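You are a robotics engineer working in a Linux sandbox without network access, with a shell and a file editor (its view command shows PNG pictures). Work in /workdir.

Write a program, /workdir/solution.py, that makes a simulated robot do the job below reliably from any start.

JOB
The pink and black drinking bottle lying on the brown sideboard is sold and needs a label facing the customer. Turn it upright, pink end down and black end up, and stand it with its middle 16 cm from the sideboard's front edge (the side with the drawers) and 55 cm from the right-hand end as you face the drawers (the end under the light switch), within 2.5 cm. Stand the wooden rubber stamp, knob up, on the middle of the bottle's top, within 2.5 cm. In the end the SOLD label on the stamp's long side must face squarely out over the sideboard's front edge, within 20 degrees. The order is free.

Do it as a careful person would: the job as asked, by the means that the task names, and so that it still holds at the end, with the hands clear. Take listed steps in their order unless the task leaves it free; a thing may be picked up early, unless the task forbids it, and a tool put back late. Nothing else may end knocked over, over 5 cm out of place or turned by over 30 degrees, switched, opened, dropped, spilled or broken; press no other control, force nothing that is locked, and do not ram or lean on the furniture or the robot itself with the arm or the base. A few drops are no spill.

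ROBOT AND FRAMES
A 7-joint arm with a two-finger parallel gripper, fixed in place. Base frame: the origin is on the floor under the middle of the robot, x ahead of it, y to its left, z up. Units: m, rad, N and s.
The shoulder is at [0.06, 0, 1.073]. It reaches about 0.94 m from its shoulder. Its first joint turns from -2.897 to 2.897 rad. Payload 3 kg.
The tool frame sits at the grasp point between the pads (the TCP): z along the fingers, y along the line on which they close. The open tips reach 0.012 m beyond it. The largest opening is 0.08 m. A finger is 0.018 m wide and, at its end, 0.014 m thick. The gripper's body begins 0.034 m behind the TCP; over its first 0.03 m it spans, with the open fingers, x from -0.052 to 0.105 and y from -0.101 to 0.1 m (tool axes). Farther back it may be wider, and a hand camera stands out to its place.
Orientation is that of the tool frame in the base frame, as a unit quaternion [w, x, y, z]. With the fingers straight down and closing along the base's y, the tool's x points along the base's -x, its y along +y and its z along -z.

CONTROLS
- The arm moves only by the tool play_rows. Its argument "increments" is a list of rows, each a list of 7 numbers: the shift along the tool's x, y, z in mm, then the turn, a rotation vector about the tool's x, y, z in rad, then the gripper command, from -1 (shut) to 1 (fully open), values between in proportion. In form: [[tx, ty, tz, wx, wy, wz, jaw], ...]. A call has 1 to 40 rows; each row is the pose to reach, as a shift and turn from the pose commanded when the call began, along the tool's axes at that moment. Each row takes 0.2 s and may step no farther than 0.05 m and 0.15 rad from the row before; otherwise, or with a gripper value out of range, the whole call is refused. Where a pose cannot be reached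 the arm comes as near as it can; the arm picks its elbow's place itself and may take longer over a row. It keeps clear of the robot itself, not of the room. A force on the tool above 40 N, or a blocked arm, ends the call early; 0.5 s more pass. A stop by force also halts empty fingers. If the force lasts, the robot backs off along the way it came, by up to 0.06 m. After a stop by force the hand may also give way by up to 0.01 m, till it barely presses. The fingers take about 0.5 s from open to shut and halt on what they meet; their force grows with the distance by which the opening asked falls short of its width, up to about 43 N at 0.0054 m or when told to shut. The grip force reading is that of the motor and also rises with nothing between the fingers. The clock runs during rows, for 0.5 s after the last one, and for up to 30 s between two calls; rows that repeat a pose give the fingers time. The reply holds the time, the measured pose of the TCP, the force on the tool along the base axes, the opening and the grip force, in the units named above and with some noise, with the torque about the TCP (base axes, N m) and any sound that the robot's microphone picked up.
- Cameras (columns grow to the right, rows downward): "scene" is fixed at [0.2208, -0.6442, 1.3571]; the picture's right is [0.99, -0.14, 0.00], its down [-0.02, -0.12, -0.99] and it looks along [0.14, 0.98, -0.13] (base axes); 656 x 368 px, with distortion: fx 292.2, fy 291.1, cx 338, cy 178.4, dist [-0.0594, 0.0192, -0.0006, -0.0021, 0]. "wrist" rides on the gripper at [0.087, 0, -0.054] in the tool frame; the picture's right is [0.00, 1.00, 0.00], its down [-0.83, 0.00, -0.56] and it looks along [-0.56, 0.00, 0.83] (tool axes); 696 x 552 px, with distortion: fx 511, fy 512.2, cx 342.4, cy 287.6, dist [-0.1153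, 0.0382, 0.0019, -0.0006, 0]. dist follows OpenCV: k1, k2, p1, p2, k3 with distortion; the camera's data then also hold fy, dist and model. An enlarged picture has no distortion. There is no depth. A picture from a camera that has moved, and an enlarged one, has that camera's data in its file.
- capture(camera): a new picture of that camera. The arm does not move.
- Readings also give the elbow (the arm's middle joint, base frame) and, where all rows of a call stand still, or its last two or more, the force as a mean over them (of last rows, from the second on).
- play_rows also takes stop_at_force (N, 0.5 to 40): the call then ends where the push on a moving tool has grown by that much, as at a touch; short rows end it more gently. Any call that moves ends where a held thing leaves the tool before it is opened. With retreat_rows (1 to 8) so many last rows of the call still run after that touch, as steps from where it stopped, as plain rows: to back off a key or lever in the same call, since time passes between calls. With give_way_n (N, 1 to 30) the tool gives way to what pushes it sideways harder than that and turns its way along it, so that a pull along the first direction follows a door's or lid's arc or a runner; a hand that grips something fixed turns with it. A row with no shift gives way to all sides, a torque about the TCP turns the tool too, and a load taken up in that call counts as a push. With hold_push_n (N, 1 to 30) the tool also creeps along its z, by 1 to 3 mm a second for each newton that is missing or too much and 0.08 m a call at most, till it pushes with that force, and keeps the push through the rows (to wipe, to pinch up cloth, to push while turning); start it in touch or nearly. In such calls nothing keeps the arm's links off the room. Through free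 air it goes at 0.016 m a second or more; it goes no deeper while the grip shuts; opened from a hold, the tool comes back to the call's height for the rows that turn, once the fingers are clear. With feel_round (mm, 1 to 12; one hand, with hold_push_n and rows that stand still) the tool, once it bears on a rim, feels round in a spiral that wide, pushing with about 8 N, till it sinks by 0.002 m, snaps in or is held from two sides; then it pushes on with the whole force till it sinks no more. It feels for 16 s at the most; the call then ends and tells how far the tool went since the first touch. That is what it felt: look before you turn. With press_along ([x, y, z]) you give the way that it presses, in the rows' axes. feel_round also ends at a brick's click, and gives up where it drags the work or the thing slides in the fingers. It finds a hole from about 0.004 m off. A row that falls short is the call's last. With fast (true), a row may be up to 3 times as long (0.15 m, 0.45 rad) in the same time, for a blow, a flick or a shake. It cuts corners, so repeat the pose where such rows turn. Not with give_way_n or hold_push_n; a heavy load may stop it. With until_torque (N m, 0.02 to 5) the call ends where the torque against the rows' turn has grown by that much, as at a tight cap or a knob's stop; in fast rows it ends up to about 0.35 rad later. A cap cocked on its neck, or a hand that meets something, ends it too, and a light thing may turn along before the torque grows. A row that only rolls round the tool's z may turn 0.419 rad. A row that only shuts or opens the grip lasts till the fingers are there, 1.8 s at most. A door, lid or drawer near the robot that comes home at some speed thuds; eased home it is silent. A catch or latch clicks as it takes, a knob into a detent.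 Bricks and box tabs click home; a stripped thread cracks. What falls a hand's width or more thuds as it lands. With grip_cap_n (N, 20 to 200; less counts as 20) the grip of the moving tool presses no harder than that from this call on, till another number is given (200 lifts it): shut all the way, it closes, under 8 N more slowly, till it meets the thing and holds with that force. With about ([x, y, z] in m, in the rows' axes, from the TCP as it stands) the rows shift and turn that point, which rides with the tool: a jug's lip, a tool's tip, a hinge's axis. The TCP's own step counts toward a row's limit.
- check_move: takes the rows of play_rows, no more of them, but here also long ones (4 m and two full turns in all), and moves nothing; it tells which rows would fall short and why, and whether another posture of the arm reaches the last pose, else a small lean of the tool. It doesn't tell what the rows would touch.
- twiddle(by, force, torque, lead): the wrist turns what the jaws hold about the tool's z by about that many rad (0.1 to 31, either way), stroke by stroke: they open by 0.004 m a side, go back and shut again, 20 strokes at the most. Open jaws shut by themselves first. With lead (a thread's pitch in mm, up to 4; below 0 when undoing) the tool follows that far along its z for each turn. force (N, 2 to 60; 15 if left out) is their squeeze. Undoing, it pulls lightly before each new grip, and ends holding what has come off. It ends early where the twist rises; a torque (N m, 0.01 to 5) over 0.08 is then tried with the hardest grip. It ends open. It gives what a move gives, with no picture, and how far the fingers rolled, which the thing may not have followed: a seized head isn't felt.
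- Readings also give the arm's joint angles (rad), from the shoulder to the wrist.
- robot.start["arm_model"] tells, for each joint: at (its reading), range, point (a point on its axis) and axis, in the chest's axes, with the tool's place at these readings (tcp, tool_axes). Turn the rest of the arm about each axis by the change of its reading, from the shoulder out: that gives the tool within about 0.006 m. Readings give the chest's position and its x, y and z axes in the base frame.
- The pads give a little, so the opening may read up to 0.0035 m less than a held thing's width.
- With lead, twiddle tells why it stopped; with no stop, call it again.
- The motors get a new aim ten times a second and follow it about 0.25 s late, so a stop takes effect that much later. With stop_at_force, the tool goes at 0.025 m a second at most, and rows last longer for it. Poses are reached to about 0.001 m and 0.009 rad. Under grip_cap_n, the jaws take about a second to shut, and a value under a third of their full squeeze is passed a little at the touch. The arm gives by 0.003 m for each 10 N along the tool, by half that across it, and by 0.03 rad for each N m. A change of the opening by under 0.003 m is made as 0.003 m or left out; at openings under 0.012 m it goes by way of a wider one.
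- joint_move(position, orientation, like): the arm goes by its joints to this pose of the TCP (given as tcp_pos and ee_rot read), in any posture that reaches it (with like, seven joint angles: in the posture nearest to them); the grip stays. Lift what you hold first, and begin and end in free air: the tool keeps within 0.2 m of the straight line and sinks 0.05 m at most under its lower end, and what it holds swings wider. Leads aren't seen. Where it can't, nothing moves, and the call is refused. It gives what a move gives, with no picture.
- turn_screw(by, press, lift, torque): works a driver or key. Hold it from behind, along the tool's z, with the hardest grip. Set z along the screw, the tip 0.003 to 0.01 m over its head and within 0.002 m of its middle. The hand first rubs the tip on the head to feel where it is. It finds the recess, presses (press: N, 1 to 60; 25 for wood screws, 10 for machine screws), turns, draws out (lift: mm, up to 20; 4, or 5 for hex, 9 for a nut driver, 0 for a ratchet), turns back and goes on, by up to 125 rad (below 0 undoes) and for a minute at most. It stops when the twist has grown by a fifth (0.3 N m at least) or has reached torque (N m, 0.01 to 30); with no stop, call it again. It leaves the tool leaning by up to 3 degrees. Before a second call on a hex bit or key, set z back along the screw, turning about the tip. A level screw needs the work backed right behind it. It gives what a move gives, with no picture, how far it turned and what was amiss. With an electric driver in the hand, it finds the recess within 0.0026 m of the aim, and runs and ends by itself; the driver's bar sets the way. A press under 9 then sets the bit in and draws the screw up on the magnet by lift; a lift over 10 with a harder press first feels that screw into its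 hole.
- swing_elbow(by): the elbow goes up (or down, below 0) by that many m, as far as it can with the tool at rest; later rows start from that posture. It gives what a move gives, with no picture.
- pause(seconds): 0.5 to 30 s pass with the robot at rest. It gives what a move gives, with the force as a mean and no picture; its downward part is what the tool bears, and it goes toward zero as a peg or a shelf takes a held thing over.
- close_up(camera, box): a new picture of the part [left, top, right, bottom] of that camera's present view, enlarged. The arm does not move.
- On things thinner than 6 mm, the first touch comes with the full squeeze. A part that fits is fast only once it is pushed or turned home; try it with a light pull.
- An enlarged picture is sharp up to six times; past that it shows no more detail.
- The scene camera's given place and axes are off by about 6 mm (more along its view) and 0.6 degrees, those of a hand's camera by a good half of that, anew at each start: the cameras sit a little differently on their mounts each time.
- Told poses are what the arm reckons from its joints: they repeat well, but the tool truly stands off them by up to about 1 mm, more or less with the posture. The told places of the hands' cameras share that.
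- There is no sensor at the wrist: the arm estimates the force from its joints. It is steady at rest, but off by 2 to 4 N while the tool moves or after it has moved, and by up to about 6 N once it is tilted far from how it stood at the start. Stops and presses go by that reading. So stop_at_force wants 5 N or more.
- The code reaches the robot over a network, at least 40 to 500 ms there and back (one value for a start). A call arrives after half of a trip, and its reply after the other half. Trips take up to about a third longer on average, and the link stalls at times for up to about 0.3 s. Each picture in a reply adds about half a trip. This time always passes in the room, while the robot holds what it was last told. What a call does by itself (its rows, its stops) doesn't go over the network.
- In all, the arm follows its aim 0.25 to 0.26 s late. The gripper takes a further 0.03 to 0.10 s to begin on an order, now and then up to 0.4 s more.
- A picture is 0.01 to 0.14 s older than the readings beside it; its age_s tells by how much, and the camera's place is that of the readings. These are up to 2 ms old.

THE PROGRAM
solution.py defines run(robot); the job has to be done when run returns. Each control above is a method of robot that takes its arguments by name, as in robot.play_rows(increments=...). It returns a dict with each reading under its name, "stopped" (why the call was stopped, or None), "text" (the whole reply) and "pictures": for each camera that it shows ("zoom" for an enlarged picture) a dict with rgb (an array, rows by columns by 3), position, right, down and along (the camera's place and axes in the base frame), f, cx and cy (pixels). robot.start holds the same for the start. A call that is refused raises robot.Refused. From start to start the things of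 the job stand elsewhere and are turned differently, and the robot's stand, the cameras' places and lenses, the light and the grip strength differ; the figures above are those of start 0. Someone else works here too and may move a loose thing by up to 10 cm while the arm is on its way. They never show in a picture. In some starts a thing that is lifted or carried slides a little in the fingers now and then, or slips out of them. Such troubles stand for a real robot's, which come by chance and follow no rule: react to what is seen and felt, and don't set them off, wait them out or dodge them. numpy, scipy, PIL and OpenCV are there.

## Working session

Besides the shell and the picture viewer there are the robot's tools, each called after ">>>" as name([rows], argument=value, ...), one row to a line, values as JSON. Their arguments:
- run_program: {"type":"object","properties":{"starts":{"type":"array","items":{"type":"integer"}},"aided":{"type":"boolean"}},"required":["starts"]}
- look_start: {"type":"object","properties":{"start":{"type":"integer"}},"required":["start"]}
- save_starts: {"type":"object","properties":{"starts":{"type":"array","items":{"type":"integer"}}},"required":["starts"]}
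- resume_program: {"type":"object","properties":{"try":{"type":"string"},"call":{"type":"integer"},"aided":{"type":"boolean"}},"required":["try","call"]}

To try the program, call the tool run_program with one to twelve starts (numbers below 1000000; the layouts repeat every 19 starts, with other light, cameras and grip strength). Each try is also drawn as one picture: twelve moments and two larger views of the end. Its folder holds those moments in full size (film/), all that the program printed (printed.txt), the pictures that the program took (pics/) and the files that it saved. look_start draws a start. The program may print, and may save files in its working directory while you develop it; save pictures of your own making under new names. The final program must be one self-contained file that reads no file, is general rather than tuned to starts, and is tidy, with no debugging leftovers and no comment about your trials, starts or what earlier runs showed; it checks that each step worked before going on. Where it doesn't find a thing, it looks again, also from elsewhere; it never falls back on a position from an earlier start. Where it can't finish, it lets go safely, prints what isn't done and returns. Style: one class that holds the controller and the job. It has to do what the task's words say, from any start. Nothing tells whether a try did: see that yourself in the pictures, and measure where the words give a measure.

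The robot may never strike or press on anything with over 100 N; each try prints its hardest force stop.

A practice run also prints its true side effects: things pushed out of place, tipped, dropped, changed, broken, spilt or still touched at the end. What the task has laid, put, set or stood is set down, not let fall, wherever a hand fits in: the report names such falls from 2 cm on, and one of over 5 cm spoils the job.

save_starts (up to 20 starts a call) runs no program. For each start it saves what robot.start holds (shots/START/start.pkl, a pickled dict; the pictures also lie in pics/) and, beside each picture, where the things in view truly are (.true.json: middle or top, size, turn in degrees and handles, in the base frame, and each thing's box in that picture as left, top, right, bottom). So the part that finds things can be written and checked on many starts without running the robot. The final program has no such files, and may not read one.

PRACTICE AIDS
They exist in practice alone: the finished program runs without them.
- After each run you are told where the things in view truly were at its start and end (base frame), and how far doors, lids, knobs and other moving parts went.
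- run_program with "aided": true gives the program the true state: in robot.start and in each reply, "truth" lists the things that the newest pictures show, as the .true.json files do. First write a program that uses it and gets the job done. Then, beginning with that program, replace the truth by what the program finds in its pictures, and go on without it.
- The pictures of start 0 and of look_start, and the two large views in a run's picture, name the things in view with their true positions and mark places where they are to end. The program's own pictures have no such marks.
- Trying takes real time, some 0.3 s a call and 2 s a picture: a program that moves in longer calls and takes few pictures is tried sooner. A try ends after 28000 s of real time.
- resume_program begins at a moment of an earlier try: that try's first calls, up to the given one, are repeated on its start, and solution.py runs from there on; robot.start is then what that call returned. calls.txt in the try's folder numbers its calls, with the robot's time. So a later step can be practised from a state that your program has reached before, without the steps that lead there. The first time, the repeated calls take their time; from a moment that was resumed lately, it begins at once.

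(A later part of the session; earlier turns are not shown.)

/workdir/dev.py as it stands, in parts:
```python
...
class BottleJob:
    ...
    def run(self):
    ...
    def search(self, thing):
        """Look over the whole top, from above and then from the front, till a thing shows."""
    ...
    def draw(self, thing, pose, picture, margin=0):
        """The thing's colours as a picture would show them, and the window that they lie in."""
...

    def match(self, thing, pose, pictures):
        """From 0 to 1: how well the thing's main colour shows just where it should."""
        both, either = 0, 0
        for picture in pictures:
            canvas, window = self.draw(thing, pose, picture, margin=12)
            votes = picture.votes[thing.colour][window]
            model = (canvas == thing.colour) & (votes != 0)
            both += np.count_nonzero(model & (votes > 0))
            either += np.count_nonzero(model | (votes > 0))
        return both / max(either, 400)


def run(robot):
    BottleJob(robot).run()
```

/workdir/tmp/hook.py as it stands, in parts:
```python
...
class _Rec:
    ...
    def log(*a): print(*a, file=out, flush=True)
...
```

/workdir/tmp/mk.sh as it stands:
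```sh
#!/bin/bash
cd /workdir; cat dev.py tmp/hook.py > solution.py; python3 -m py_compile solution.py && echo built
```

View /workdir/tmp/a.png

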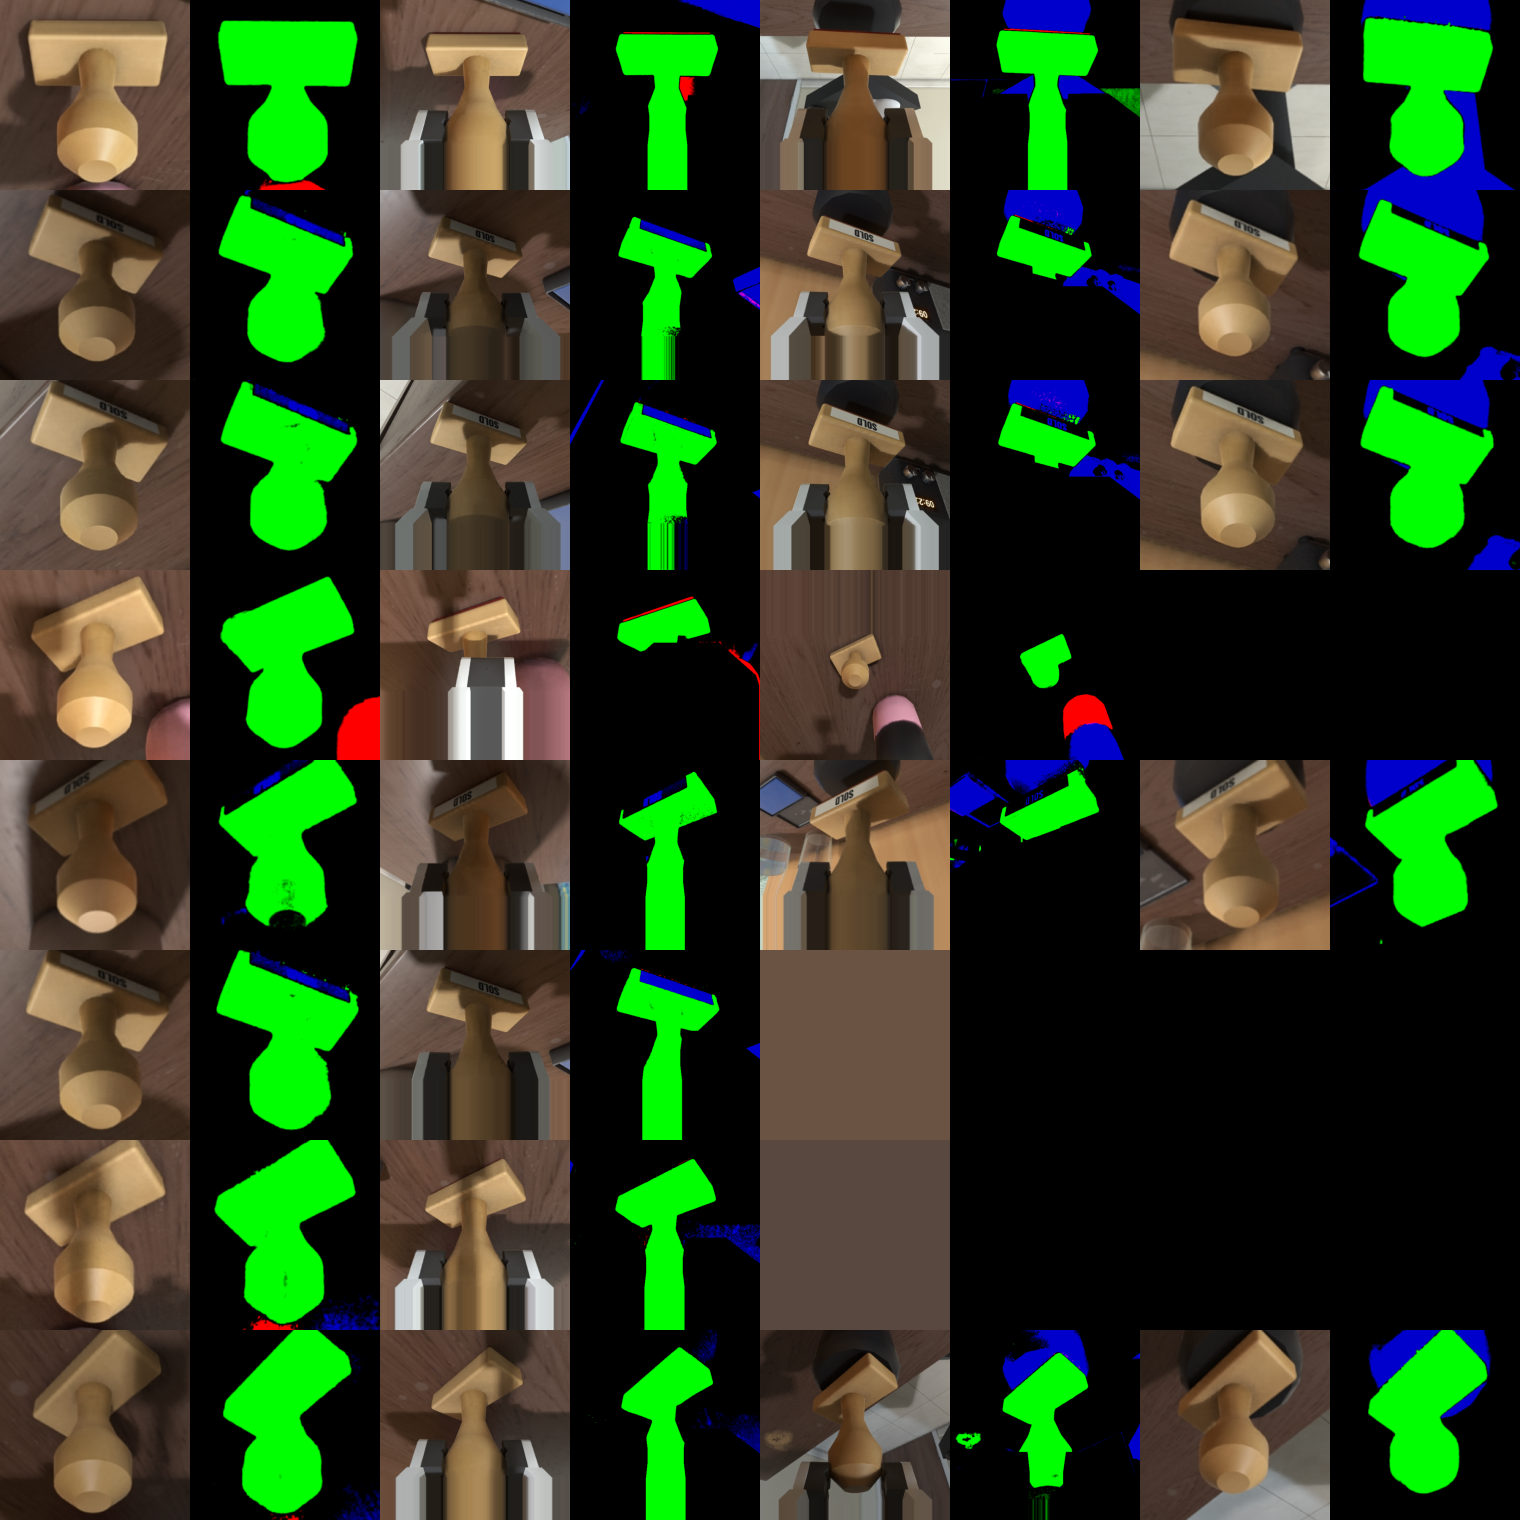

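```bash
cd /workdir; python3 - <<'EOF'
s=open('dev.py').read()
old=s[s.index("    def match(self"):s.index("def run(robot)")]
new='''    def match(self, thing, pose, pictures):
        """From 0 to 1: how well the thing's colours show where they should, the main one only there."""
        both, either = 0, 0
        for picture in pictures:
            canvas, window = self.draw(thing, pose, picture, margin=12)
            for colour in {colour for colour, _ in thing.parts}:
                votes = picture.votes[colour][window]
                model = (canvas == colour) & (votes != 0)
                both += np.count_nonzero(model & (votes > 0))
                either += np.count_nonzero(model | ((votes > 0) & (colour == thing.colour)))
        return both / max(either, 400)


'''
s=s.replace(old,new)
open('dev.py','w').write(s)
EOF
cd tmp; python3 off2.py | grep -E "sheld1|^[0-9]" | paste - -; cd ..; tmp/mk.sh
```

```text
22	   sheld1 True err [-0. -1.  3.] tilt 0/0 yaw -177/36.0 m 0.76 t 0.0
23	   sheld1 True err [0. 0. 4.] tilt 0/0 yaw -178/36.0 m 0.83 t 0.0
24	   sheld1 True err [-2. -0.  2.] tilt 0/0 yaw -178/36.0 m 0.83 t 0.0
25	   sheld1 True err [-0. -1.  5.] tilt 0/0 yaw -133/37.0 m 0.91 t 0.0
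26	   sheld1 True err [-4.  1.  5.] tilt 0/0 yaw -179/36.0 m 0.74 t 0.0
27	   sheld1 True err [-1.  0.  4.] tilt 0/0 yaw -178/36.0 m 0.88 t 0.0
29	   sheld1 True err [0. 2. 5.] tilt 0/0 yaw -119/36.0 m 0.76 t 0.0
30	   sheld1 True err [2. 1. 5.] tilt 0/0 yaw -179/36.0 m 0.69 t 0.0
built
```

>>> run_program(starts=[0,22], aided=true)

```text
start 0: the program ran to its end; ended at 179 s after 88 calls; force stops 0; side effects: none; picture: runs/012_start0/film.png
truly, at the start (base frame, m): child flask middle [0.35, 0.675, 0.836], turned 135.0 degrees; sideboard top top [0.457, 0.641, 0.8], turned -45.0 degrees; rubber stamp middle [0.734, 0.303, 0.839], turned -115.0 degrees; tall stick tin middle [0.792, 0.156, 0.895], turned 135.0 degrees
truly, at the end (base frame, m): child flask middle [0.493, 0.524, 0.875], turned 82.0 degrees; sideboard top top [0.457, 0.641, 0.8], turned -45.0 degrees; rubber stamp middle [0.492, 0.525, 0.989], turned -44.0 degrees
truly, parts that move: light switch rocker turns from -7 (shut) to 7 (open) degrees: 7 at the start, 7 to 7 on the way, 7 at the end; second light switch rocker turns from -7 (shut) to 7 (open) degrees: 7 at the start, 7 to 7 on the way, 7 at the end; third light switch rocker turns from -7 (shut) to 7 (open) degrees: 7 at the start, 7 to 7 on the way, 7 at the end; radio tuning knob turns from 0 (shut) to 270 (open) degrees: 0 at the start, 0 to 0 on the way, 0 at the end; radio volume knob turns from 0 (shut) to 270 (open) degrees: 0 at the start, 0 to 0 on the way, 0 at the end; top sideboard drawer slides from 0 (shut) to 328 (open) mm: 0 at the start, 0 to 0 on the way, 0 at the end; rechargeable desk fan speed dial turns from 0 (shut) to 120 (open) degrees: 0 at the start, 0 to 0 on the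 way, 0 at the end; right sideboard door turns from 0 (shut) to 108 (open) degrees: 0 at the start, 0 to 0 on the way, 0 at the end

start 22: the program ran to its end; ended at 166 s after 87 calls; force stops 0; side effects: none; picture: runs/012_start22/film.png
truly, at the start (base frame, m): child flask middle [0.279, 0.675, 0.836], turned 135.0 degrees; sideboard top top [0.386, 0.641, 0.8], turned -45.0 degrees; rubber stamp middle [0.551, 0.466, 0.839], turned -115.0 degrees
truly, at the end (base frame, m): child flask middle [0.423, 0.524, 0.875], turned 96.0 degrees; sideboard top top [0.386, 0.641, 0.8], turned -45.0 degrees; rubber stamp middle [0.424, 0.526, 0.989], turned -45.0 degrees
truly, parts that move: rechargeable desk fan speed dial turns from 0 (shut) to 120 (open) degrees: 0 at the start, 0 to 0 on the way, 0 at the end; radio tuning knob turns from 0 (shut) to 270 (open) degrees: 0 at the start, 0 to 0 on the way, 0 at the end; radio volume knob turns from 0 (shut) to 270 (open) degrees: 0 at the start, 0 to 0 on the way, 0 at the end; top sideboard drawer slides from 0 (shut) to 328 (open) mm: 0 at the start, 0 to 0 on the way, 0 at the end
```

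```bash
cd /workdir; cat runs/012_start0/log.txt; cat runs/012_start22/log.txt
```

```text
> survey  call 0 pic 0 t 0
 < recognise True bottle [0.35  0.677 0.837] tilt 90 yaw 133 err [-0.  2.  1.] truth tilt 90 yaw 135.0 m0.91 pic 12 cpu 0.3
 < recognise True stamp [0.736 0.303 0.84 ] tilt 0 yaw 66 err [2. 0. 1.] truth tilt 0 yaw -115.0 m0.10 pic 12 cpu 1.0
< survey None board [0.769 0.021 0.801] -45.0 depth 0.438 clutter 16146  pic 12 cpu 11.8
> transfer bottle call 26 pic 12 t 49.5
 < plan  grasp@[-0.     0.004  0.128] pick [ 31. -33. 223.] place [45. -0. 90.] n 1 4  pic 12 cpu 1.0
 > pick bottle call 27 pic 12 t 49.5
  < still_there True bottle [0.349 0.677 0.837] tilt 90 yaw 135 err [-1.  2.  1.] truth tilt 90 yaw 135.0 m0.91 pic 13 cpu 0.1
  < still_there True bottle [0.35  0.676 0.837] tilt 90 yaw 135 err [-0.  1.  1.] truth tilt 90 yaw 135.0 m0.95 pic 14 cpu 0.1
 < pick True w 0.071 q [ 1.39  0.67 -0.27  1.81 -1.86  0.15 -0.88]  pic 14 cpu 0.3
 > carry bottle call 34 pic 14 t 74.8
   < measure_hold None shift [ 3.1 -0.1 -0.7] turn [-0.7 -1.1 -0.7] w 0.071 m0.95 pic 15 cpu 0.2
   stop stopped in row 8: the force on the tool changed by as much as was asked; the commanded pose now lies on the row's line, as far along as the tool got  [0.4937 0.5167 0.9285] [-1.2, 0.8, -0.5]
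   < move False   pic 15 cpu 0.0
   < release None   pic 15 cpu 0.0
  < set_down True w 0.08 q [-0.48  0.81  1.25  2.22 -0.32  0.17 -0.82]  pic 15 cpu 0.3
 < carry None w 0.08 q [-0.48  0.81  1.25  2.22 -0.32  0.17 -0.82]  pic 15 cpu 0.3
< transfer True   pic 15 cpu 1.7
> inspect bottle call 44 pic 15 t 101.9
 < recognise True bottle [0.494 0.526 0.876] tilt 0 yaw -155 err [1. 2. 1.] truth tilt 0 yaw 82.0 m0.87 pic 17 cpu 0.2
 < sharpen True bottle [0.494 0.525 0.878] tilt 0 yaw -155 err [1. 1. 3.] truth tilt 0 yaw 82.0 m0.89 pic 17 cpu 0.1
< inspect None   pic 17 cpu 0.8
> inspect stamp call 50 pic 17 t 109.4
 < recognise True stamp [0.732 0.303 0.84 ] tilt 0 yaw -115 err [-2. -0.  1.] truth tilt 0 yaw -115.0 m0.20 pic 19 cpu 1.1
 < sharpen True stamp [0.734 0.303 0.837] tilt 0 yaw -115 err [-0. -0. -2.] truth tilt 0 yaw -115.0 m0.85 pic 19 cpu 0.1
< inspect None   pic 19 cpu 1.7
> transfer stamp call 56 pic 19 t 122.2
 < plan  grasp@[-0.    -0.002  0.047] pick [-13. -15. -40.] place [ 10. -17.  30.] n 1 4  pic 19 cpu 1.9
 > pick stamp call 57 pic 19 t 122.2
  < still_there True stamp [0.733 0.304 0.837] tilt 0 yaw -115 err [-1.  1. -2.] truth tilt 0 yaw -115.0 m0.86 pic 20 cpu 0.1
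  < still_there True stamp [0.733 0.304 0.837] tilt 0 yaw -114 err [-1.  1. -2.] truth tilt 0 yaw -115.0 m0.75 pic 21 cpu 0.1
 < pick True w 0.0252 q [ 0.23  0.85  0.32  1.46 -0.77  0.86  1.64]  pic 21 cpu 0.3
 > carry stamp call 64 pic 21 t 137.6
   < measure_hold None shift [5.  0.1 1.3] turn [ 0.6 -0.8  0.6] w 0.0246 m0.62 pic 22 cpu 0.2
   < still_there True bottle [0.488 0.523 0.878] tilt 0 yaw -152 err [-5. -1.  3.] truth tilt 0 yaw 82.0 m0.80 pic 22 cpu 0.1
   stop stopped in row 9: the force on the tool changed by as much as was asked; the commanded pose now lies on the row's line, as far along as the tool got  [0.4915 0.5243 0.9945] [-1.4, 0.6, 1.5]
   < move False   pic 22 cpu 0.0
   < release None   pic 22 cpu 0.0
  < set_down True w 0.0565 q [ 0.15  0.27  0.82  1.94 -0.53  0.74  0.76]  pic 22 cpu 0.3
 < carry None w 0.0565 q [ 0.15  0.27  0.82  1.94 -0.53  0.74  0.76]  pic 22 cpu 0.3
< transfer True   pic 22 cpu 2.5
> inspect bottle call 74 pic 22 t 160.3
 < recognise True bottle [0.495 0.525 0.876] tilt 0 yaw -175 err [2. 1. 1.] truth tilt 0 yaw 82.0 m0.84 pic 24 cpu 0.4
 < sharpen True bottle [0.494 0.525 0.878] tilt 0 yaw -176 err [1. 1. 3.] truth tilt 0 yaw 82.0 m0.86 pic 24 cpu 0.1
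< inspect None   pic 24 cpu 0.9
> inspect stamp call 80 pic 24 t 166.5
 < recognise True stamp [0.49  0.524 0.99 ] tilt 0 yaw -40 err [-2. -1.  1.] truth tilt 0 yaw -44.0 m0.60 pic 26 cpu 0.6
 < sharpen True stamp [0.492 0.524 0.987] tilt 0 yaw -44 err [ 0. -1. -2.] truth tilt 0 yaw -44.0 m0.89 pic 26 cpu 0.2
< inspect None   pic 26 cpu 1.2
END t 179.0 calls 88 pics 26 cpu 21.140088204
> survey  call 0 pic 0 t 0
 < recognise True bottle [0.279 0.673 0.84 ] tilt 90 yaw 133 err [-0. -2.  4.] truth tilt 90 yaw 135.0 m0.92 pic 11 cpu 0.3
 < recognise True stamp [0.55  0.464 0.843] tilt 0 yaw -116 err [-1. -2.  4.] truth tilt 0 yaw -115.0 m0.10 pic 11 cpu 1.6
< survey None board [0.695 0.018 0.804] -45.2 depth 0.438 clutter 14215  pic 11 cpu 11.0
> transfer bottle call 24 pic 11 t 40.0
 < plan  grasp@[-0.     0.004  0.128] pick [ 31. -33. 223.] place [ 44.  11. 105.] n 1 4  pic 11 cpu 1.4
 > pick bottle call 25 pic 11 t 40.0
  < still_there True bottle [0.277 0.673 0.84 ] tilt 90 yaw 135 err [-2. -2.  4.] truth tilt 90 yaw 135.0 m0.82 pic 12 cpu 0.1
  < still_there True bottle [0.277 0.674 0.84 ] tilt 90 yaw 135 err [-2. -1.  4.] truth tilt 90 yaw 135.0 m0.94 pic 13 cpu 0.1
 < pick True w 0.0709 q [ 1.94  0.76 -0.77  1.9  -1.67 -0.02 -0.75]  pic 13 cpu 0.3
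 > carry bottle call 32 pic 13 t 62.5
   < measure_hold None shift [ 0.3 -0.8 -5. ] turn [ 0.1  3.3 -0.6] w 0.0709 m0.93 pic 14 cpu 0.2
   stop stopped in row 7: the force on the tool changed by as much as was asked; the commanded pose now lies on the row's line, as far along as the tool got  [0.424  0.5139 0.936 ] [2.1, -1.6, -0.4]
   < move False   pic 14 cpu 0.0
   < release None   pic 14 cpu 0.0
  < set_down True w 0.08 q [-0.52  0.7   1.36  2.27 -0.07  0.36 -1.12]  pic 14 cpu 0.3
 < carry None w 0.08 q [-0.52  0.7   1.36  2.27 -0.07  0.36 -1.12]  pic 14 cpu 0.3
< transfer True   pic 14 cpu 2.1
> inspect bottle call 42 pic 14 t 86.3
 < recognise True bottle [0.422 0.526 0.879] tilt 0 yaw -171 err [-1.  2.  4.] truth tilt 0 yaw 96.0 m0.91 pic 16 cpu 0.4
 < sharpen True bottle [0.422 0.526 0.879] tilt 0 yaw -171 err [-1.  2.  4.] truth tilt 0 yaw 96.0 m0.92 pic 16 cpu 0.1
< inspect None   pic 16 cpu 0.9
> inspect stamp call 48 pic 16 t 91.9
 < recognise True stamp [0.55  0.466 0.843] tilt 0 yaw -114 err [-1. -0.  4.] truth tilt 0 yaw -115.0 m0.02 pic 18 cpu 0.8
 < sharpen True stamp [0.549 0.467 0.841] tilt 0 yaw -115 err [-2.  1.  2.] truth tilt 0 yaw -115.0 m0.87 pic 18 cpu 0.2
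< inspect None   pic 18 cpu 1.6
> transfer stamp call 54 pic 18 t 104.0
   check: would fall short: row 20, 21, 22, 23 (row 20: joint 7 at its end (1 is at the shoulder); short by 0.005 m and 1.1 rad; another posture of the arm reaches the last pose)
   check: would fall short: row 19, 20, 21, 22, 23 (row 19: joint 2, 7 at its end (1 is at the shoulder); short by 0.005 m and 1.047 rad; another posture of the arm reaches the last pose)
 < plan  grasp@[0.    0.    0.047] pick [  0.  -0. 110.] place [  0.  -0. 180.] n 3 4  pic 18 cpu 2.2
 > pick stamp call 57 pic 18 t 104.0
  < still_there True stamp [0.549 0.467 0.841] tilt 0 yaw -114 err [-2.  1.  2.] truth tilt 0 yaw -115.0 m0.95 pic 19 cpu 0.1
  < still_there True stamp [0.549 0.468 0.841] tilt 0 yaw -114 err [-2.  2.  2.] truth tilt 0 yaw -115.0 m0.94 pic 20 cpu 0.1
 < pick True w 0.0267 q [-1.73 -0.86  2.36  1.66  0.73  0.93 -1.59]  pic 20 cpu 0.3
 > carry stamp call 64 pic 20 t 121.3
   < measure_hold None shift [ 2.2 -0.8 -3.1] turn [ 0.5  0.7 -0.1] w 0.027 m0.97 pic 21 cpu 0.1
   < still_there True bottle [0.423 0.525 0.879] tilt 0 yaw -171 err [0. 1. 4.] truth tilt 0 yaw 96.0 m0.86 pic 21 cpu 0.1
   stop stopped in row 10: the force on the tool changed by as much as was asked; the commanded pose now lies on the row's line, as far along as the tool got  [0.4244 0.5268 0.9986] [1.8, 0.1, 1.3]
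   < move False   pic 21 cpu 0.0
   < release None   pic 21 cpu 0.0
  < set_down True w 0.0556 q [-1.46 -0.38  2.32  1.71  0.29  1.17 -2.36]  pic 21 cpu 0.3
 < carry None w 0.0556 q [-1.46 -0.38  2.32  1.71  0.29  1.17 -2.36]  pic 21 cpu 0.3
< transfer True   pic 21 cpu 2.8
> inspect bottle call 73 pic 21 t 139.4
 < recognise True bottle [0.421 0.525 0.879] tilt 0 yaw -151 err [-2.  1.  4.] truth tilt 0 yaw 96.0 m0.85 pic 23 cpu 0.3
 < sharpen True bottle [0.422 0.525 0.881] tilt 0 yaw -151 err [-1.  1.  6.] truth tilt 0 yaw 96.0 m0.85 pic 23 cpu 0.1
< inspect None   pic 23 cpu 0.9
> inspect stamp call 79 pic 23 t 152.4
 < recognise True stamp [0.422 0.523 0.993] tilt 0 yaw -46 err [-2. -3.  4.] truth tilt 0 yaw -45.0 m0.49 pic 25 cpu 0.5
 < sharpen True stamp [0.424 0.526 0.99 ] tilt 0 yaw -45 err [ 0. -0.  1.] truth tilt 0 yaw -45.0 m0.89 pic 25 cpu 0.2
< inspect None   pic 25 cpu 1.1
END t 165.8 calls 87 pics 25 cpu 20.771506683
```

View /workdir/runs/012_start0/film.png

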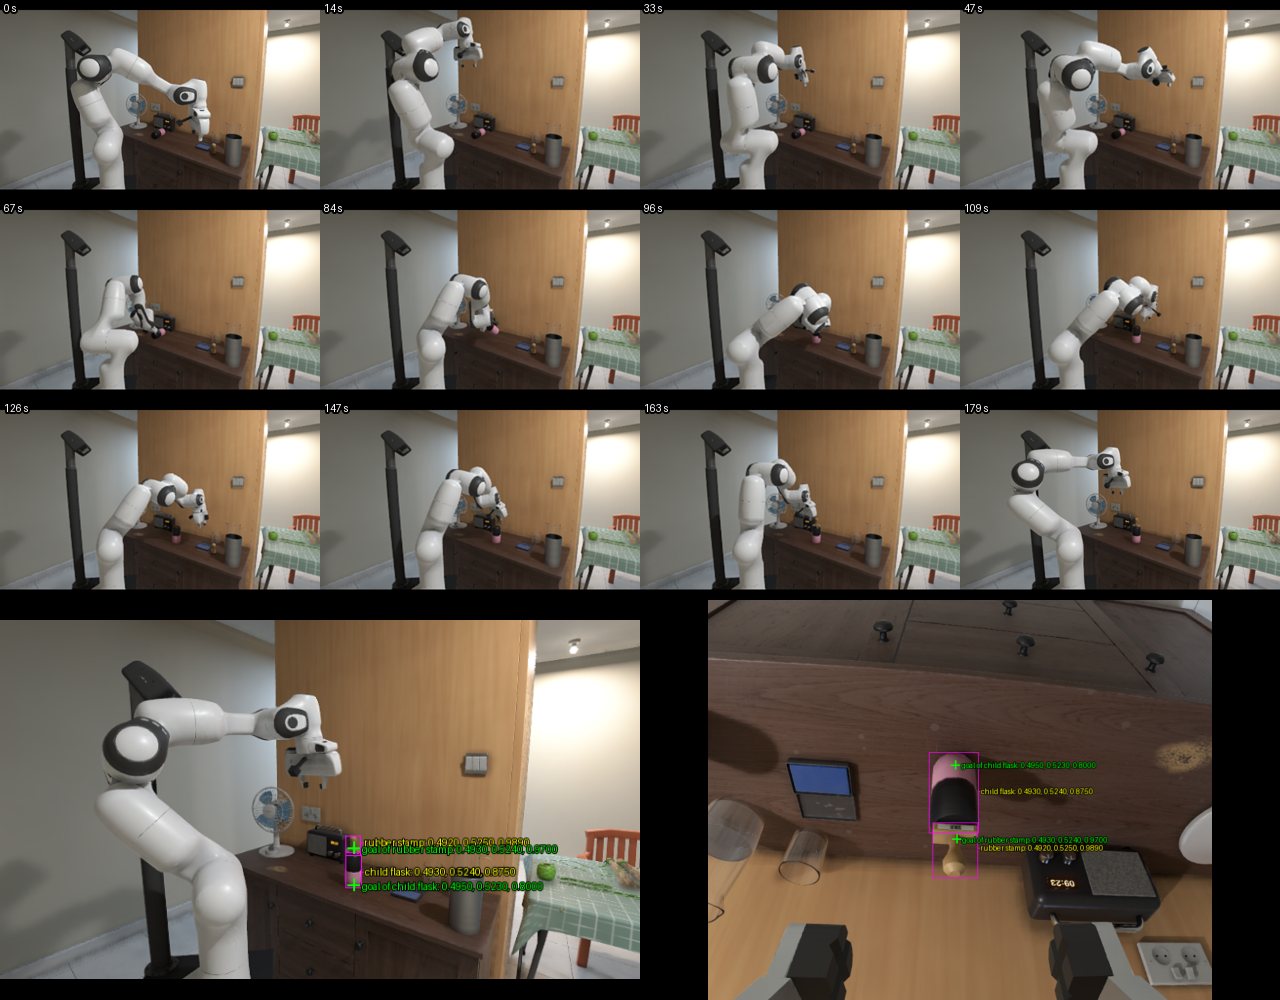

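```bash
cd /workdir; ls runs/012_start0; cat > tmp/sum.py <<'EOF'
import sys,glob,re,pickle,numpy as np
U=np.array([1,-1,0])/2**.5;V=np.array([1,1,0])/2**.5
for d in sorted(glob.glob('/workdir/runs/%s_*'%sys.argv[1]),key=lambda d:int(d.split('start')[1])):
    L=open(d+'/log.txt').read().split('\n'); n=int(d.split('start')[1])
    ev=[]
    for l in L:
        s=l.strip()
        if s.startswith('< plan'):
            m=re.search(r'pick \[(.*?)\] place \[(.*?)\]',s)
            if m:
                a,b=[np.array(x.split(),float) for x in m.groups()]; ev.append('[%.0f/%.0f>%.0f/%.0f]'%(np.hypot(*a[:2]),a[2],np.hypot(*b[:2]),b[2]))
            else: ev.append('NOPLAN')
        elif s.startswith('> transfer'): ev.append(s.split()[2][0].upper())
        elif s.startswith('check:'): ev.append('c')
        elif s.startswith('< measure_hold'):
            m=re.search(r'shift \[(.*?)\] turn \[(.*?)\] w (\S+) m(\S+)',s); ev.append('h(%.0f,%.0f,w%.0f,%s)'%(np.linalg.norm(np.array(m[1].split(),float)),np.linalg.norm(np.array(m[2].split(),float)),float(m[3])*1000,m[4]))
        elif re.match(r'< (pick|set_down|still_there|sharpen|recognise|travel) False',s): ev.append('!'+s.split()[1])
        elif re.match(r'> (search|rearrange|let_go)',s): ev.append(s.split()[1].upper())
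        elif s.startswith('stop') and 'as much as was asked' not in s: ev.append('STOP:'+s[5:50])
        elif s.startswith(('THUD','REFUSED','Traceback')): ev.append(s[:40])
        elif s.startswith('END'): ev.append('t'+s.split()[2])
    lo=min([float(x) for l in L if ('sharpen True' in l or 'still_there True' in l) for x in re.findall(r' m(\d\.\d+)',l)] or [0])
    print(n,'L%d'%(n%19),' '.join(ev).replace('c c','cc').replace('c c','cc'),'lo',lo,open(d+'/printed.txt').read().strip()[:200])
EOF
python3 tmp/sum.py 012
```

```text
calls.txt
film
film.png
log.txt
pics
printed.txt
rec.pkl
solution.py
state.pkl
0 L0 B [45/223>45/90] h(3,1,w71,0.95) S [20/-40>20/30] h(5,1,w25,0.62) t179.0 lo 0.75 
22 L3 B [45/223>45/105] h(5,3,w71,0.93) S cc [0/110>0/180] h(4,1,w27,0.97) t165.8 lo 0.82 
```

>>> run_program(starts=[1,2,9,14,25,27,29,30,18,7,12,5], aided=true)

```text
start 1: the program ran to its end; ended at 200 s after 105 calls; force stops 1, the hardest at 40 N; side effects: stamp tipped; picture: runs/013_start1/film.png
truly, at the start (base frame, m): child flask middle [0.244, 0.711, 0.836], turned 135.0 degrees; sideboard top top [0.351, 0.676, 0.8], turned -45.0 degrees; rubber stamp middle [0.568, 0.245, 0.839], turned -115.0 degrees; tall stick tin middle [0.686, 0.191, 0.895], turned 135.0 degrees
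truly, at the end (base frame, m): child flask middle [0.384, 0.56, 0.875], turned 96.0 degrees; sideboard top top [0.351, 0.676, 0.8], turned -45.0 degrees; rubber stamp middle [0.553, 0.353, 0.823], turned 63.0 degrees
truly, parts that move: light switch rocker turns from -7 (shut) to 7 (open) degrees: 7 at the start, 7 to 7 on the way, 7 at the end; second light switch rocker turns from -7 (shut) to 7 (open) degrees: 7 at the start, 7 to 7 on the way, 7 at the end; third light switch rocker turns from -7 (shut) to 7 (open) degrees: 7 at the start, 7 to 7 on the way, 7 at the end; radio tuning knob turns from 0 (shut) to 270 (open) degrees: 0 at the start, 0 to 0 on the way, 0 at the end; radio volume knob turns from 0 (shut) to 270 (open) degrees: 0 at the start, 0 to 0 on the way, 0 at the end; top sideboard drawer slides from 0 (shut) to 328 (open) mm: 0 at the start, 0 to 0 on the way, 0 at the end; rechargeable desk fan speed dial turns from 0 (shut) to 120 (open) degrees: 0 at the start, 0 to 0 on the way, 0 at the end; right sideboard door turns from 0 (shut) to 108 (open) degrees: 0 at the start, 0 to 0 on the way, 0 at the end
Not done: the stamp does not stand on the bottle with its label to the front (there is no safe way to move the stamp).

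start 2: the program ran to its end; ended at 111 s after 116 calls; force stops 0; side effects: none; picture: runs/013_start2/film.png
truly, at the start (base frame, m): child flask middle [0.385, 0.711, 0.836], turned 135.0 degrees; sideboard top top [0.492, 0.676, 0.8], turned -45.0 degrees; rubber stamp middle [0.569, 0.481, 0.839], turned -115.0 degrees
truly, at the end (base frame, m): child flask middle [0.385, 0.711, 0.836], turned 135.0 degrees; sideboard top top [0.492, 0.676, 0.8], turned -45.0 degrees; rubber stamp middle [0.569, 0.481, 0.839], turned -115.0 degrees
Not done: the bottle does not stand at its place; the stamp does not stand on the bottle with its label to the front (there is no safe way to move the bottle).

start 9: the program ran to its end; ended at 558 s after 309 calls; force stops 0; side effects: none; picture: runs/013_start9/film.png
truly, at the start (base frame, m): child flask middle [0.279, 0.675, 0.836], turned 135.0 degrees; sideboard top top [0.386, 0.641, 0.8], turned -45.0 degrees; rubber stamp middle [0.663, 0.248, 0.839], turned -115.0 degrees
truly, at the end (base frame, m): child flask middle [0.422, 0.523, 0.875], turned 96.0 degrees; sideboard top top [0.386, 0.641, 0.8], turned -45.0 degrees; rubber stamp middle [0.663, 0.248, 0.839], turned -115.0 degrees
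truly, parts that move: radio tuning knob turns from 0 (shut) to 270 (open) degrees: 0 at the start, 0 to 0 on the way, 0 at the end; radio volume knob turns from 0 (shut) to 270 (open) degrees: 0 at the start, 0 to 0 on the way, 0 at the end; rechargeable desk fan speed dial turns from 0 (shut) to 120 (open) degrees: 0 at the start, 0 to 0 on the way, 0 at the end; top sideboard drawer slides from 0 (shut) to 328 (open) mm: 0 at the start, 0 to 0 on the way, 0 at the end
Not done: the stamp does not stand on the bottle with its label to the front (too many attempts).

start 14: the program ran to its end; ended at 156 s after 86 calls; force stops 0; side effects: none; picture: runs/013_start14/film.png
truly, at the start (base frame, m): child flask middle [0.315, 0.781, 0.836], turned 135.0 degrees; sideboard top top [0.421, 0.747, 0.8], turned -45.0 degrees; rubber stamp middle [0.698, 0.4, 0.839], turned -115.0 degrees
truly, at the end (base frame, m): child flask middle [0.454, 0.628, 0.875], turned 96.0 degrees; sideboard top top [0.421, 0.747, 0.8], turned -45.0 degrees; rubber stamp middle [0.454, 0.627, 0.989], turned -43.0 degrees
truly, parts that move: light switch rocker turns from -7 (shut) to 7 (open) degrees: 7 at the start, 7 to 7 on the way, 7 at the end; second light switch rocker turns from -7 (shut) to 7 (open) degrees: 7 at the start, 7 to 7 on the way, 7 at the end; third light switch rocker turns from -7 (shut) to 7 (open) degrees: 7 at the start, 7 to 7 on the way, 7 at the end; top sideboard drawer slides from 0 (shut) to 328 (open) mm: 0 at the start, 0 to 0 on the way, 0 at the end; rechargeable desk fan speed dial turns from 0 (shut) to 120 (open) degrees: 0 at the start, 0 to 0 on the way, 0 at the end; radio tuning knob turns from 0 (shut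) to 270 (open) degrees: 0 at the start, 0 to 0 on the way, 0 at the end; radio volume knob turns from 0 (shut) to 270 (open) degrees: 0 at the start, 0 to 0 on the way, 0 at the end; right sideboard door turns from 0 (shut) to 108 (open) degrees: 0 at the start, 0 to 0 on the way, 0 at the end

start 25: the program ran to its end; ended at 165 s after 111 calls; force stops 0; side effects: none; picture: runs/013_start25/film.png
truly, at the start (base frame, m): child flask middle [0.35, 0.746, 0.836], turned 135.0 degrees; sideboard top top [0.457, 0.711, 0.8], turned -45.0 degrees; rubber stamp middle [0.597, 0.563, 0.839], turned -115.0 degrees
truly, at the end (base frame, m): child flask middle [0.492, 0.594, 0.875], turned 96.0 degrees; sideboard top top [0.457, 0.711, 0.8], turned -45.0 degrees; rubber stamp middle [0.493, 0.594, 0.989], turned -46.0 degrees
truly, parts that move: light switch rocker turns from -7 (shut) to 7 (open) degrees: 7 at the start, 7 to 7 on the way, 7 at the end; second light switch rocker turns from -7 (shut) to 7 (open) degrees: 7 at the start, 7 to 7 on the way, 7 at the end; third light switch rocker turns from -7 (shut) to 7 (open) degrees: 7 at the start, 7 to 7 on the way, 7 at the end; radio tuning knob turns from 0 (shut) to 270 (open) degrees: 0 at the start, 0 to 0 on the way, 0 at the end; radio volume knob turns from 0 (shut) to 270 (open) degrees: 0 at the start, 0 to 0 on the way, 0 at the end; top sideboard drawer slides from 0 (shut) to 328 (open) mm: 0 at the start, 0 to 0 on the way, 0 at the end; rechargeable desk fan speed dial turns from 0 (shut) to 120 (open) degrees: 0 at the start, 0 to 0 on the way, 0 at the end

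start 27: the program ran to its end; ended at 164 s after 86 calls; force stops 0; side effects: none; picture: runs/013_start27/film.png
truly, at the start (base frame, m): child flask middle [0.35, 0.746, 0.836], turned 135.0 degrees; sideboard top top [0.457, 0.711, 0.8], turned -45.0 degrees; rubber stamp middle [0.613, 0.325, 0.839], turned -115.0 degrees
truly, at the end (base frame, m): child flask middle [0.491, 0.596, 0.875], turned 96.0 degrees; sideboard top top [0.457, 0.711, 0.8], turned -45.0 degrees; rubber stamp middle [0.492, 0.594, 0.989], turned -45.0 degrees
truly, parts that move: top sideboard drawer slides from 0 (shut) to 328 (open) mm: 0 at the start, 0 to 0 on the way, 0 at the end; radio tuning knob turns from 0 (shut) to 270 (open) degrees: 0 at the start, 0 to 0 on the way, 0 at the end; radio volume knob turns from 0 (shut) to 270 (open) degrees: 0 at the start, 0 to 0 on the way, 0 at the end; right sideboard door turns from 0 (shut) to 108 (open) degrees: 0 at the start, 0 to 0 on the way, 0 at the end

start 29: the program ran to its end; ended at 170 s after 85 calls; force stops 0; side effects: none; picture: runs/013_start29/film.png
truly, at the start (base frame, m): child flask middle [0.279, 0.746, 0.836], turned 135.0 degrees; sideboard top top [0.386, 0.711, 0.8], turned -45.0 degrees; rubber stamp middle [0.496, 0.465, 0.839], turned -115.0 degrees; ink pad middle [0.643, 0.488, 0.808], turned -45.0 degrees
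truly, at the end (base frame, m): child flask middle [0.421, 0.596, 0.875], turned 81.0 degrees; sideboard top top [0.386, 0.711, 0.8], turned -45.0 degrees; rubber stamp middle [0.422, 0.596, 0.989], turned -46.0 degrees
truly, parts that move: light switch rocker turns from -7 (shut) to 7 (open) degrees: 7 at the start, 7 to 7 on the way, 7 at the end; second light switch rocker turns from -7 (shut) to 7 (open) degrees: 7 at the start, 7 to 7 on the way, 7 at the end; third light switch rocker turns from -7 (shut) to 7 (open) degrees: 7 at the start, 7 to 7 on the way, 7 at the end; radio tuning knob turns from 0 (shut) to 270 (open) degrees: 0 at the start, 0 to 0 on the way, 0 at the end; radio volume knob turns from 0 (shut) to 270 (open) degrees: 0 at the start, 0 to 0 on the way, 0 at the end; top sideboard drawer slides from 0 (shut) to 328 (open) mm: 0 at the start, 0 to 0 on the way, 0 at the end; rechargeable desk fan speed dial turns from 0 (shut) to 120 (open) degrees: 0 at the start, 0 to 0 on the way, 0 at the end

start 30: the program ran to its end; ended at 164 s after 85 calls; force stops 0; side effects: none; picture: runs/013_start30/film.png
truly, at the start (base frame, m): child flask middle [0.279, 0.675, 0.836], turned 135.0 degrees; sideboard top top [0.386, 0.641, 0.8], turned -45.0 degrees; rubber stamp middle [0.466, 0.364, 0.839], turned -115.0 degrees
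truly, at the end (base frame, m): child flask middle [0.423, 0.524, 0.875], turned 82.0 degrees; sideboard top top [0.386, 0.641, 0.8], turned -45.0 degrees; rubber stamp middle [0.423, 0.525, 0.989], turned -45.0 degrees
truly, parts that move: radio tuning knob turns from 0 (shut) to 270 (open) degrees: 0 at the start, 0 to 0 on the way, 0 at the end; radio volume knob turns from 0 (shut) to 270 (open) degrees: 0 at the start, 0 to 0 on the way, 0 at the end; top sideboard drawer slides from 0 (shut) to 328 (open) mm: 0 at the start, 0 to 0 on the way, 0 at the end

start 18: the program ran to its end; ended at 152 s after 86 calls; force stops 0; side effects: none; picture: runs/013_start18/film.png
truly, at the start (base frame, m): child flask middle [0.279, 0.675, 0.836], turned 135.0 degrees; sideboard top top [0.386, 0.641, 0.8], turned -45.0 degrees; rubber stamp middle [0.397, 0.356, 0.839], turned -115.0 degrees; ink pad middle [0.643, 0.417, 0.808], turned -45.0 degrees; tall stick tin middle [0.721, 0.156, 0.895], turned 135.0 degrees
truly, at the end (base frame, m): child flask middle [0.422, 0.522, 0.875], turned 96.0 degrees; sideboard top top [0.386, 0.641, 0.8], turned -45.0 degrees; rubber stamp middle [0.419, 0.518, 0.989], turned -45.0 degrees
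truly, parts that move: light switch rocker turns from -7 (shut) to 7 (open) degrees: 7 at the start, 7 to 7 on the way, 7 at the end; second light switch rocker turns from -7 (shut) to 7 (open) degrees: 7 at the start, 7 to 7 on the way, 7 at the end; third light switch rocker turns from -7 (shut) to 7 (open) degrees: 7 at the start, 7 to 7 on the way, 7 at the end; radio tuning knob turns from 0 (shut) to 270 (open) degrees: 0 at the start, 0 to 0 on the way, 0 at the end; radio volume knob turns from 0 (shut) to 270 (open) degrees: 0 at the start, 0 to 0 on the way, 0 at the end; top sideboard drawer slides from 0 (shut) to 328 (open) mm: 0 at the start, 0 to 0 on the way, 0 at the end; rechargeable desk fan speed dial turns from 0 (shut) to 120 (open) degrees: 0 at the start, 0 to 0 on the way, 0 at the end

start 7: the program ran to its end; ended at 153 s after 88 calls; force stops 0; side effects: none; picture: runs/013_start7/film.png
truly, at the start (base frame, m): child flask middle [0.315, 0.711, 0.836], turned 135.0 degrees; sideboard top top [0.421, 0.676, 0.8], turned -45.0 degrees; rubber stamp middle [0.688, 0.309, 0.839], turned -115.0 degrees
truly, at the end (base frame, m): child flask middle [0.456, 0.559, 0.875], turned 97.0 degrees; sideboard top top [0.421, 0.676, 0.8], turned -45.0 degrees; rubber stamp middle [0.455, 0.559, 0.989], turned -46.0 degrees
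truly, parts that move: radio tuning knob turns from 0 (shut) to 270 (open) degrees: 0 at the start, 0 to 0 on the way, 0 at the end; radio volume knob turns from 0 (shut) to 270 (open) degrees: 0 at the start, 0 to 0 on the way, 0 at the end; top sideboard drawer slides from 0 (shut) to 328 (open) mm: 0 at the start, 0 to 0 on the way, 0 at the end; right sideboard door turns from 0 (shut) to 108 (open) degrees: 0 at the start, 0 to 0 on the way, 0 at the end

start 12: the program ran to its end; ended at 112 s after 171 calls; force stops 0; side effects: none; picture: runs/013_start12/film.png
truly, at the start (base frame, m): child flask middle [0.315, 0.64, 0.836], turned 135.0 degrees; sideboard top top [0.421, 0.605, 0.8], turned -45.0 degrees; rubber stamp middle [0.625, 0.491, 0.839], turned -115.0 degrees
truly, at the end (base frame, m): child flask middle [0.457, 0.488, 0.875], turned 80.0 degrees; sideboard top top [0.421, 0.605, 0.8], turned -45.0 degrees; rubber stamp middle [0.625, 0.491, 0.839], turned -115.0 degrees; ink pad middle [0.679, 0.382, 0.808], turned -45.0 degrees; top sideboard drawer middle [0.374, 0.558, 0.63], slid to 0.0 (shut 0.0, open 0.328); tumbler middle [0.813, 0.445, 0.846], turned 135.0 degrees; radio middle [0.397, 0.85, 0.896], turned -45.0 degrees; tall stick tin middle [0.757, 0.12, 0.895], turned 135.0 degrees
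truly, parts that move: light switch rocker turns from -7 (shut) to 7 (open) degrees: 7 at the start, 7 to 7 on the way, 7 at the end; second light switch rocker turns from -7 (shut) to 7 (open) degrees: 7 at the start, 7 to 7 on the way, 7 at the end; third light switch rocker turns from -7 (shut) to 7 (open) degrees: 7 at the start, 7 to 7 on the way, 7 at the end; radio tuning knob turns from 0 (shut) to 270 (open) degrees: 0 at the start, 0 to 0 on the way, 0 at the end; radio volume knob turns from 0 (shut) to 270 (open) degrees: 0 at the start, 0 to 0 on the way, 0 at the end; top sideboard drawer slides from 0 (shut) to 328 (open) mm: 0 at the start, 0 to 0 on the way, 0 at the end; rechargeable desk fan speed dial turns from 0 (shut) to 120 (open) degrees: 0 at the start, 0 to 0 on the way, 0 at the end
Not done: the bottle does not stand at its place; the stamp does not stand on the bottle with its label to the front (the bottle is not to be seen on the sideboard).

start 5: the program ran to its end; ended at 113 s after 173 calls; force stops 0; side effects: none; picture: runs/013_start5/film.png
truly, at the start (base frame, m): child flask middle [0.315, 0.64, 0.836], turned 135.0 degrees; sideboard top top [0.421, 0.605, 0.8], turned -45.0 degrees; rubber stamp middle [0.515, 0.249, 0.839], turned -115.0 degrees; tall stick tin middle [0.757, 0.12, 0.895], turned 135.0 degrees
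truly, at the end (base frame, m): child flask middle [0.458, 0.487, 0.875], turned 82.0 degrees; sideboard top top [0.421, 0.605, 0.8], turned -45.0 degrees; rubber stamp middle [0.515, 0.249, 0.839], turned -115.0 degrees; ink pad middle [0.679, 0.382, 0.808], turned -45.0 degrees; radio tuning knob middle [0.431, 0.744, 0.856], turned to 0.0 degrees (shut 0.0, open 270.0); radio volume knob middle [0.398, 0.777, 0.856], turned to 0.0 degrees (shut 0.0, open 270.0); top sideboard drawer middle [0.374, 0.558, 0.63], slid to 0.0 (shut 0.0, open 0.328); tumbler middle [0.813, 0.445, 0.846], turned 135.0 degrees; radio middle [0.397, 0.85, 0.896], turned -45.0 degrees; tall stick tin middle [0.757, 0.12, 0.895], turned 135.0 degrees
truly, parts that move: radio tuning knob turns from 0 (shut) to 270 (open) degrees: 0 at the start, 0 to 0 on the way, 0 at the end; radio volume knob turns from 0 (shut) to 270 (open) degrees: 0 at the start, 0 to 0 on the way, 0 at the end; top sideboard drawer slides from 0 (shut) to 328 (open) mm: 0 at the start, 0 to 0 on the way, 0 at the end
Not done: the bottle does not stand at its place; the stamp does not stand on the bottle with its label to the front (the bottle is not to be seen on the sideboard).
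```

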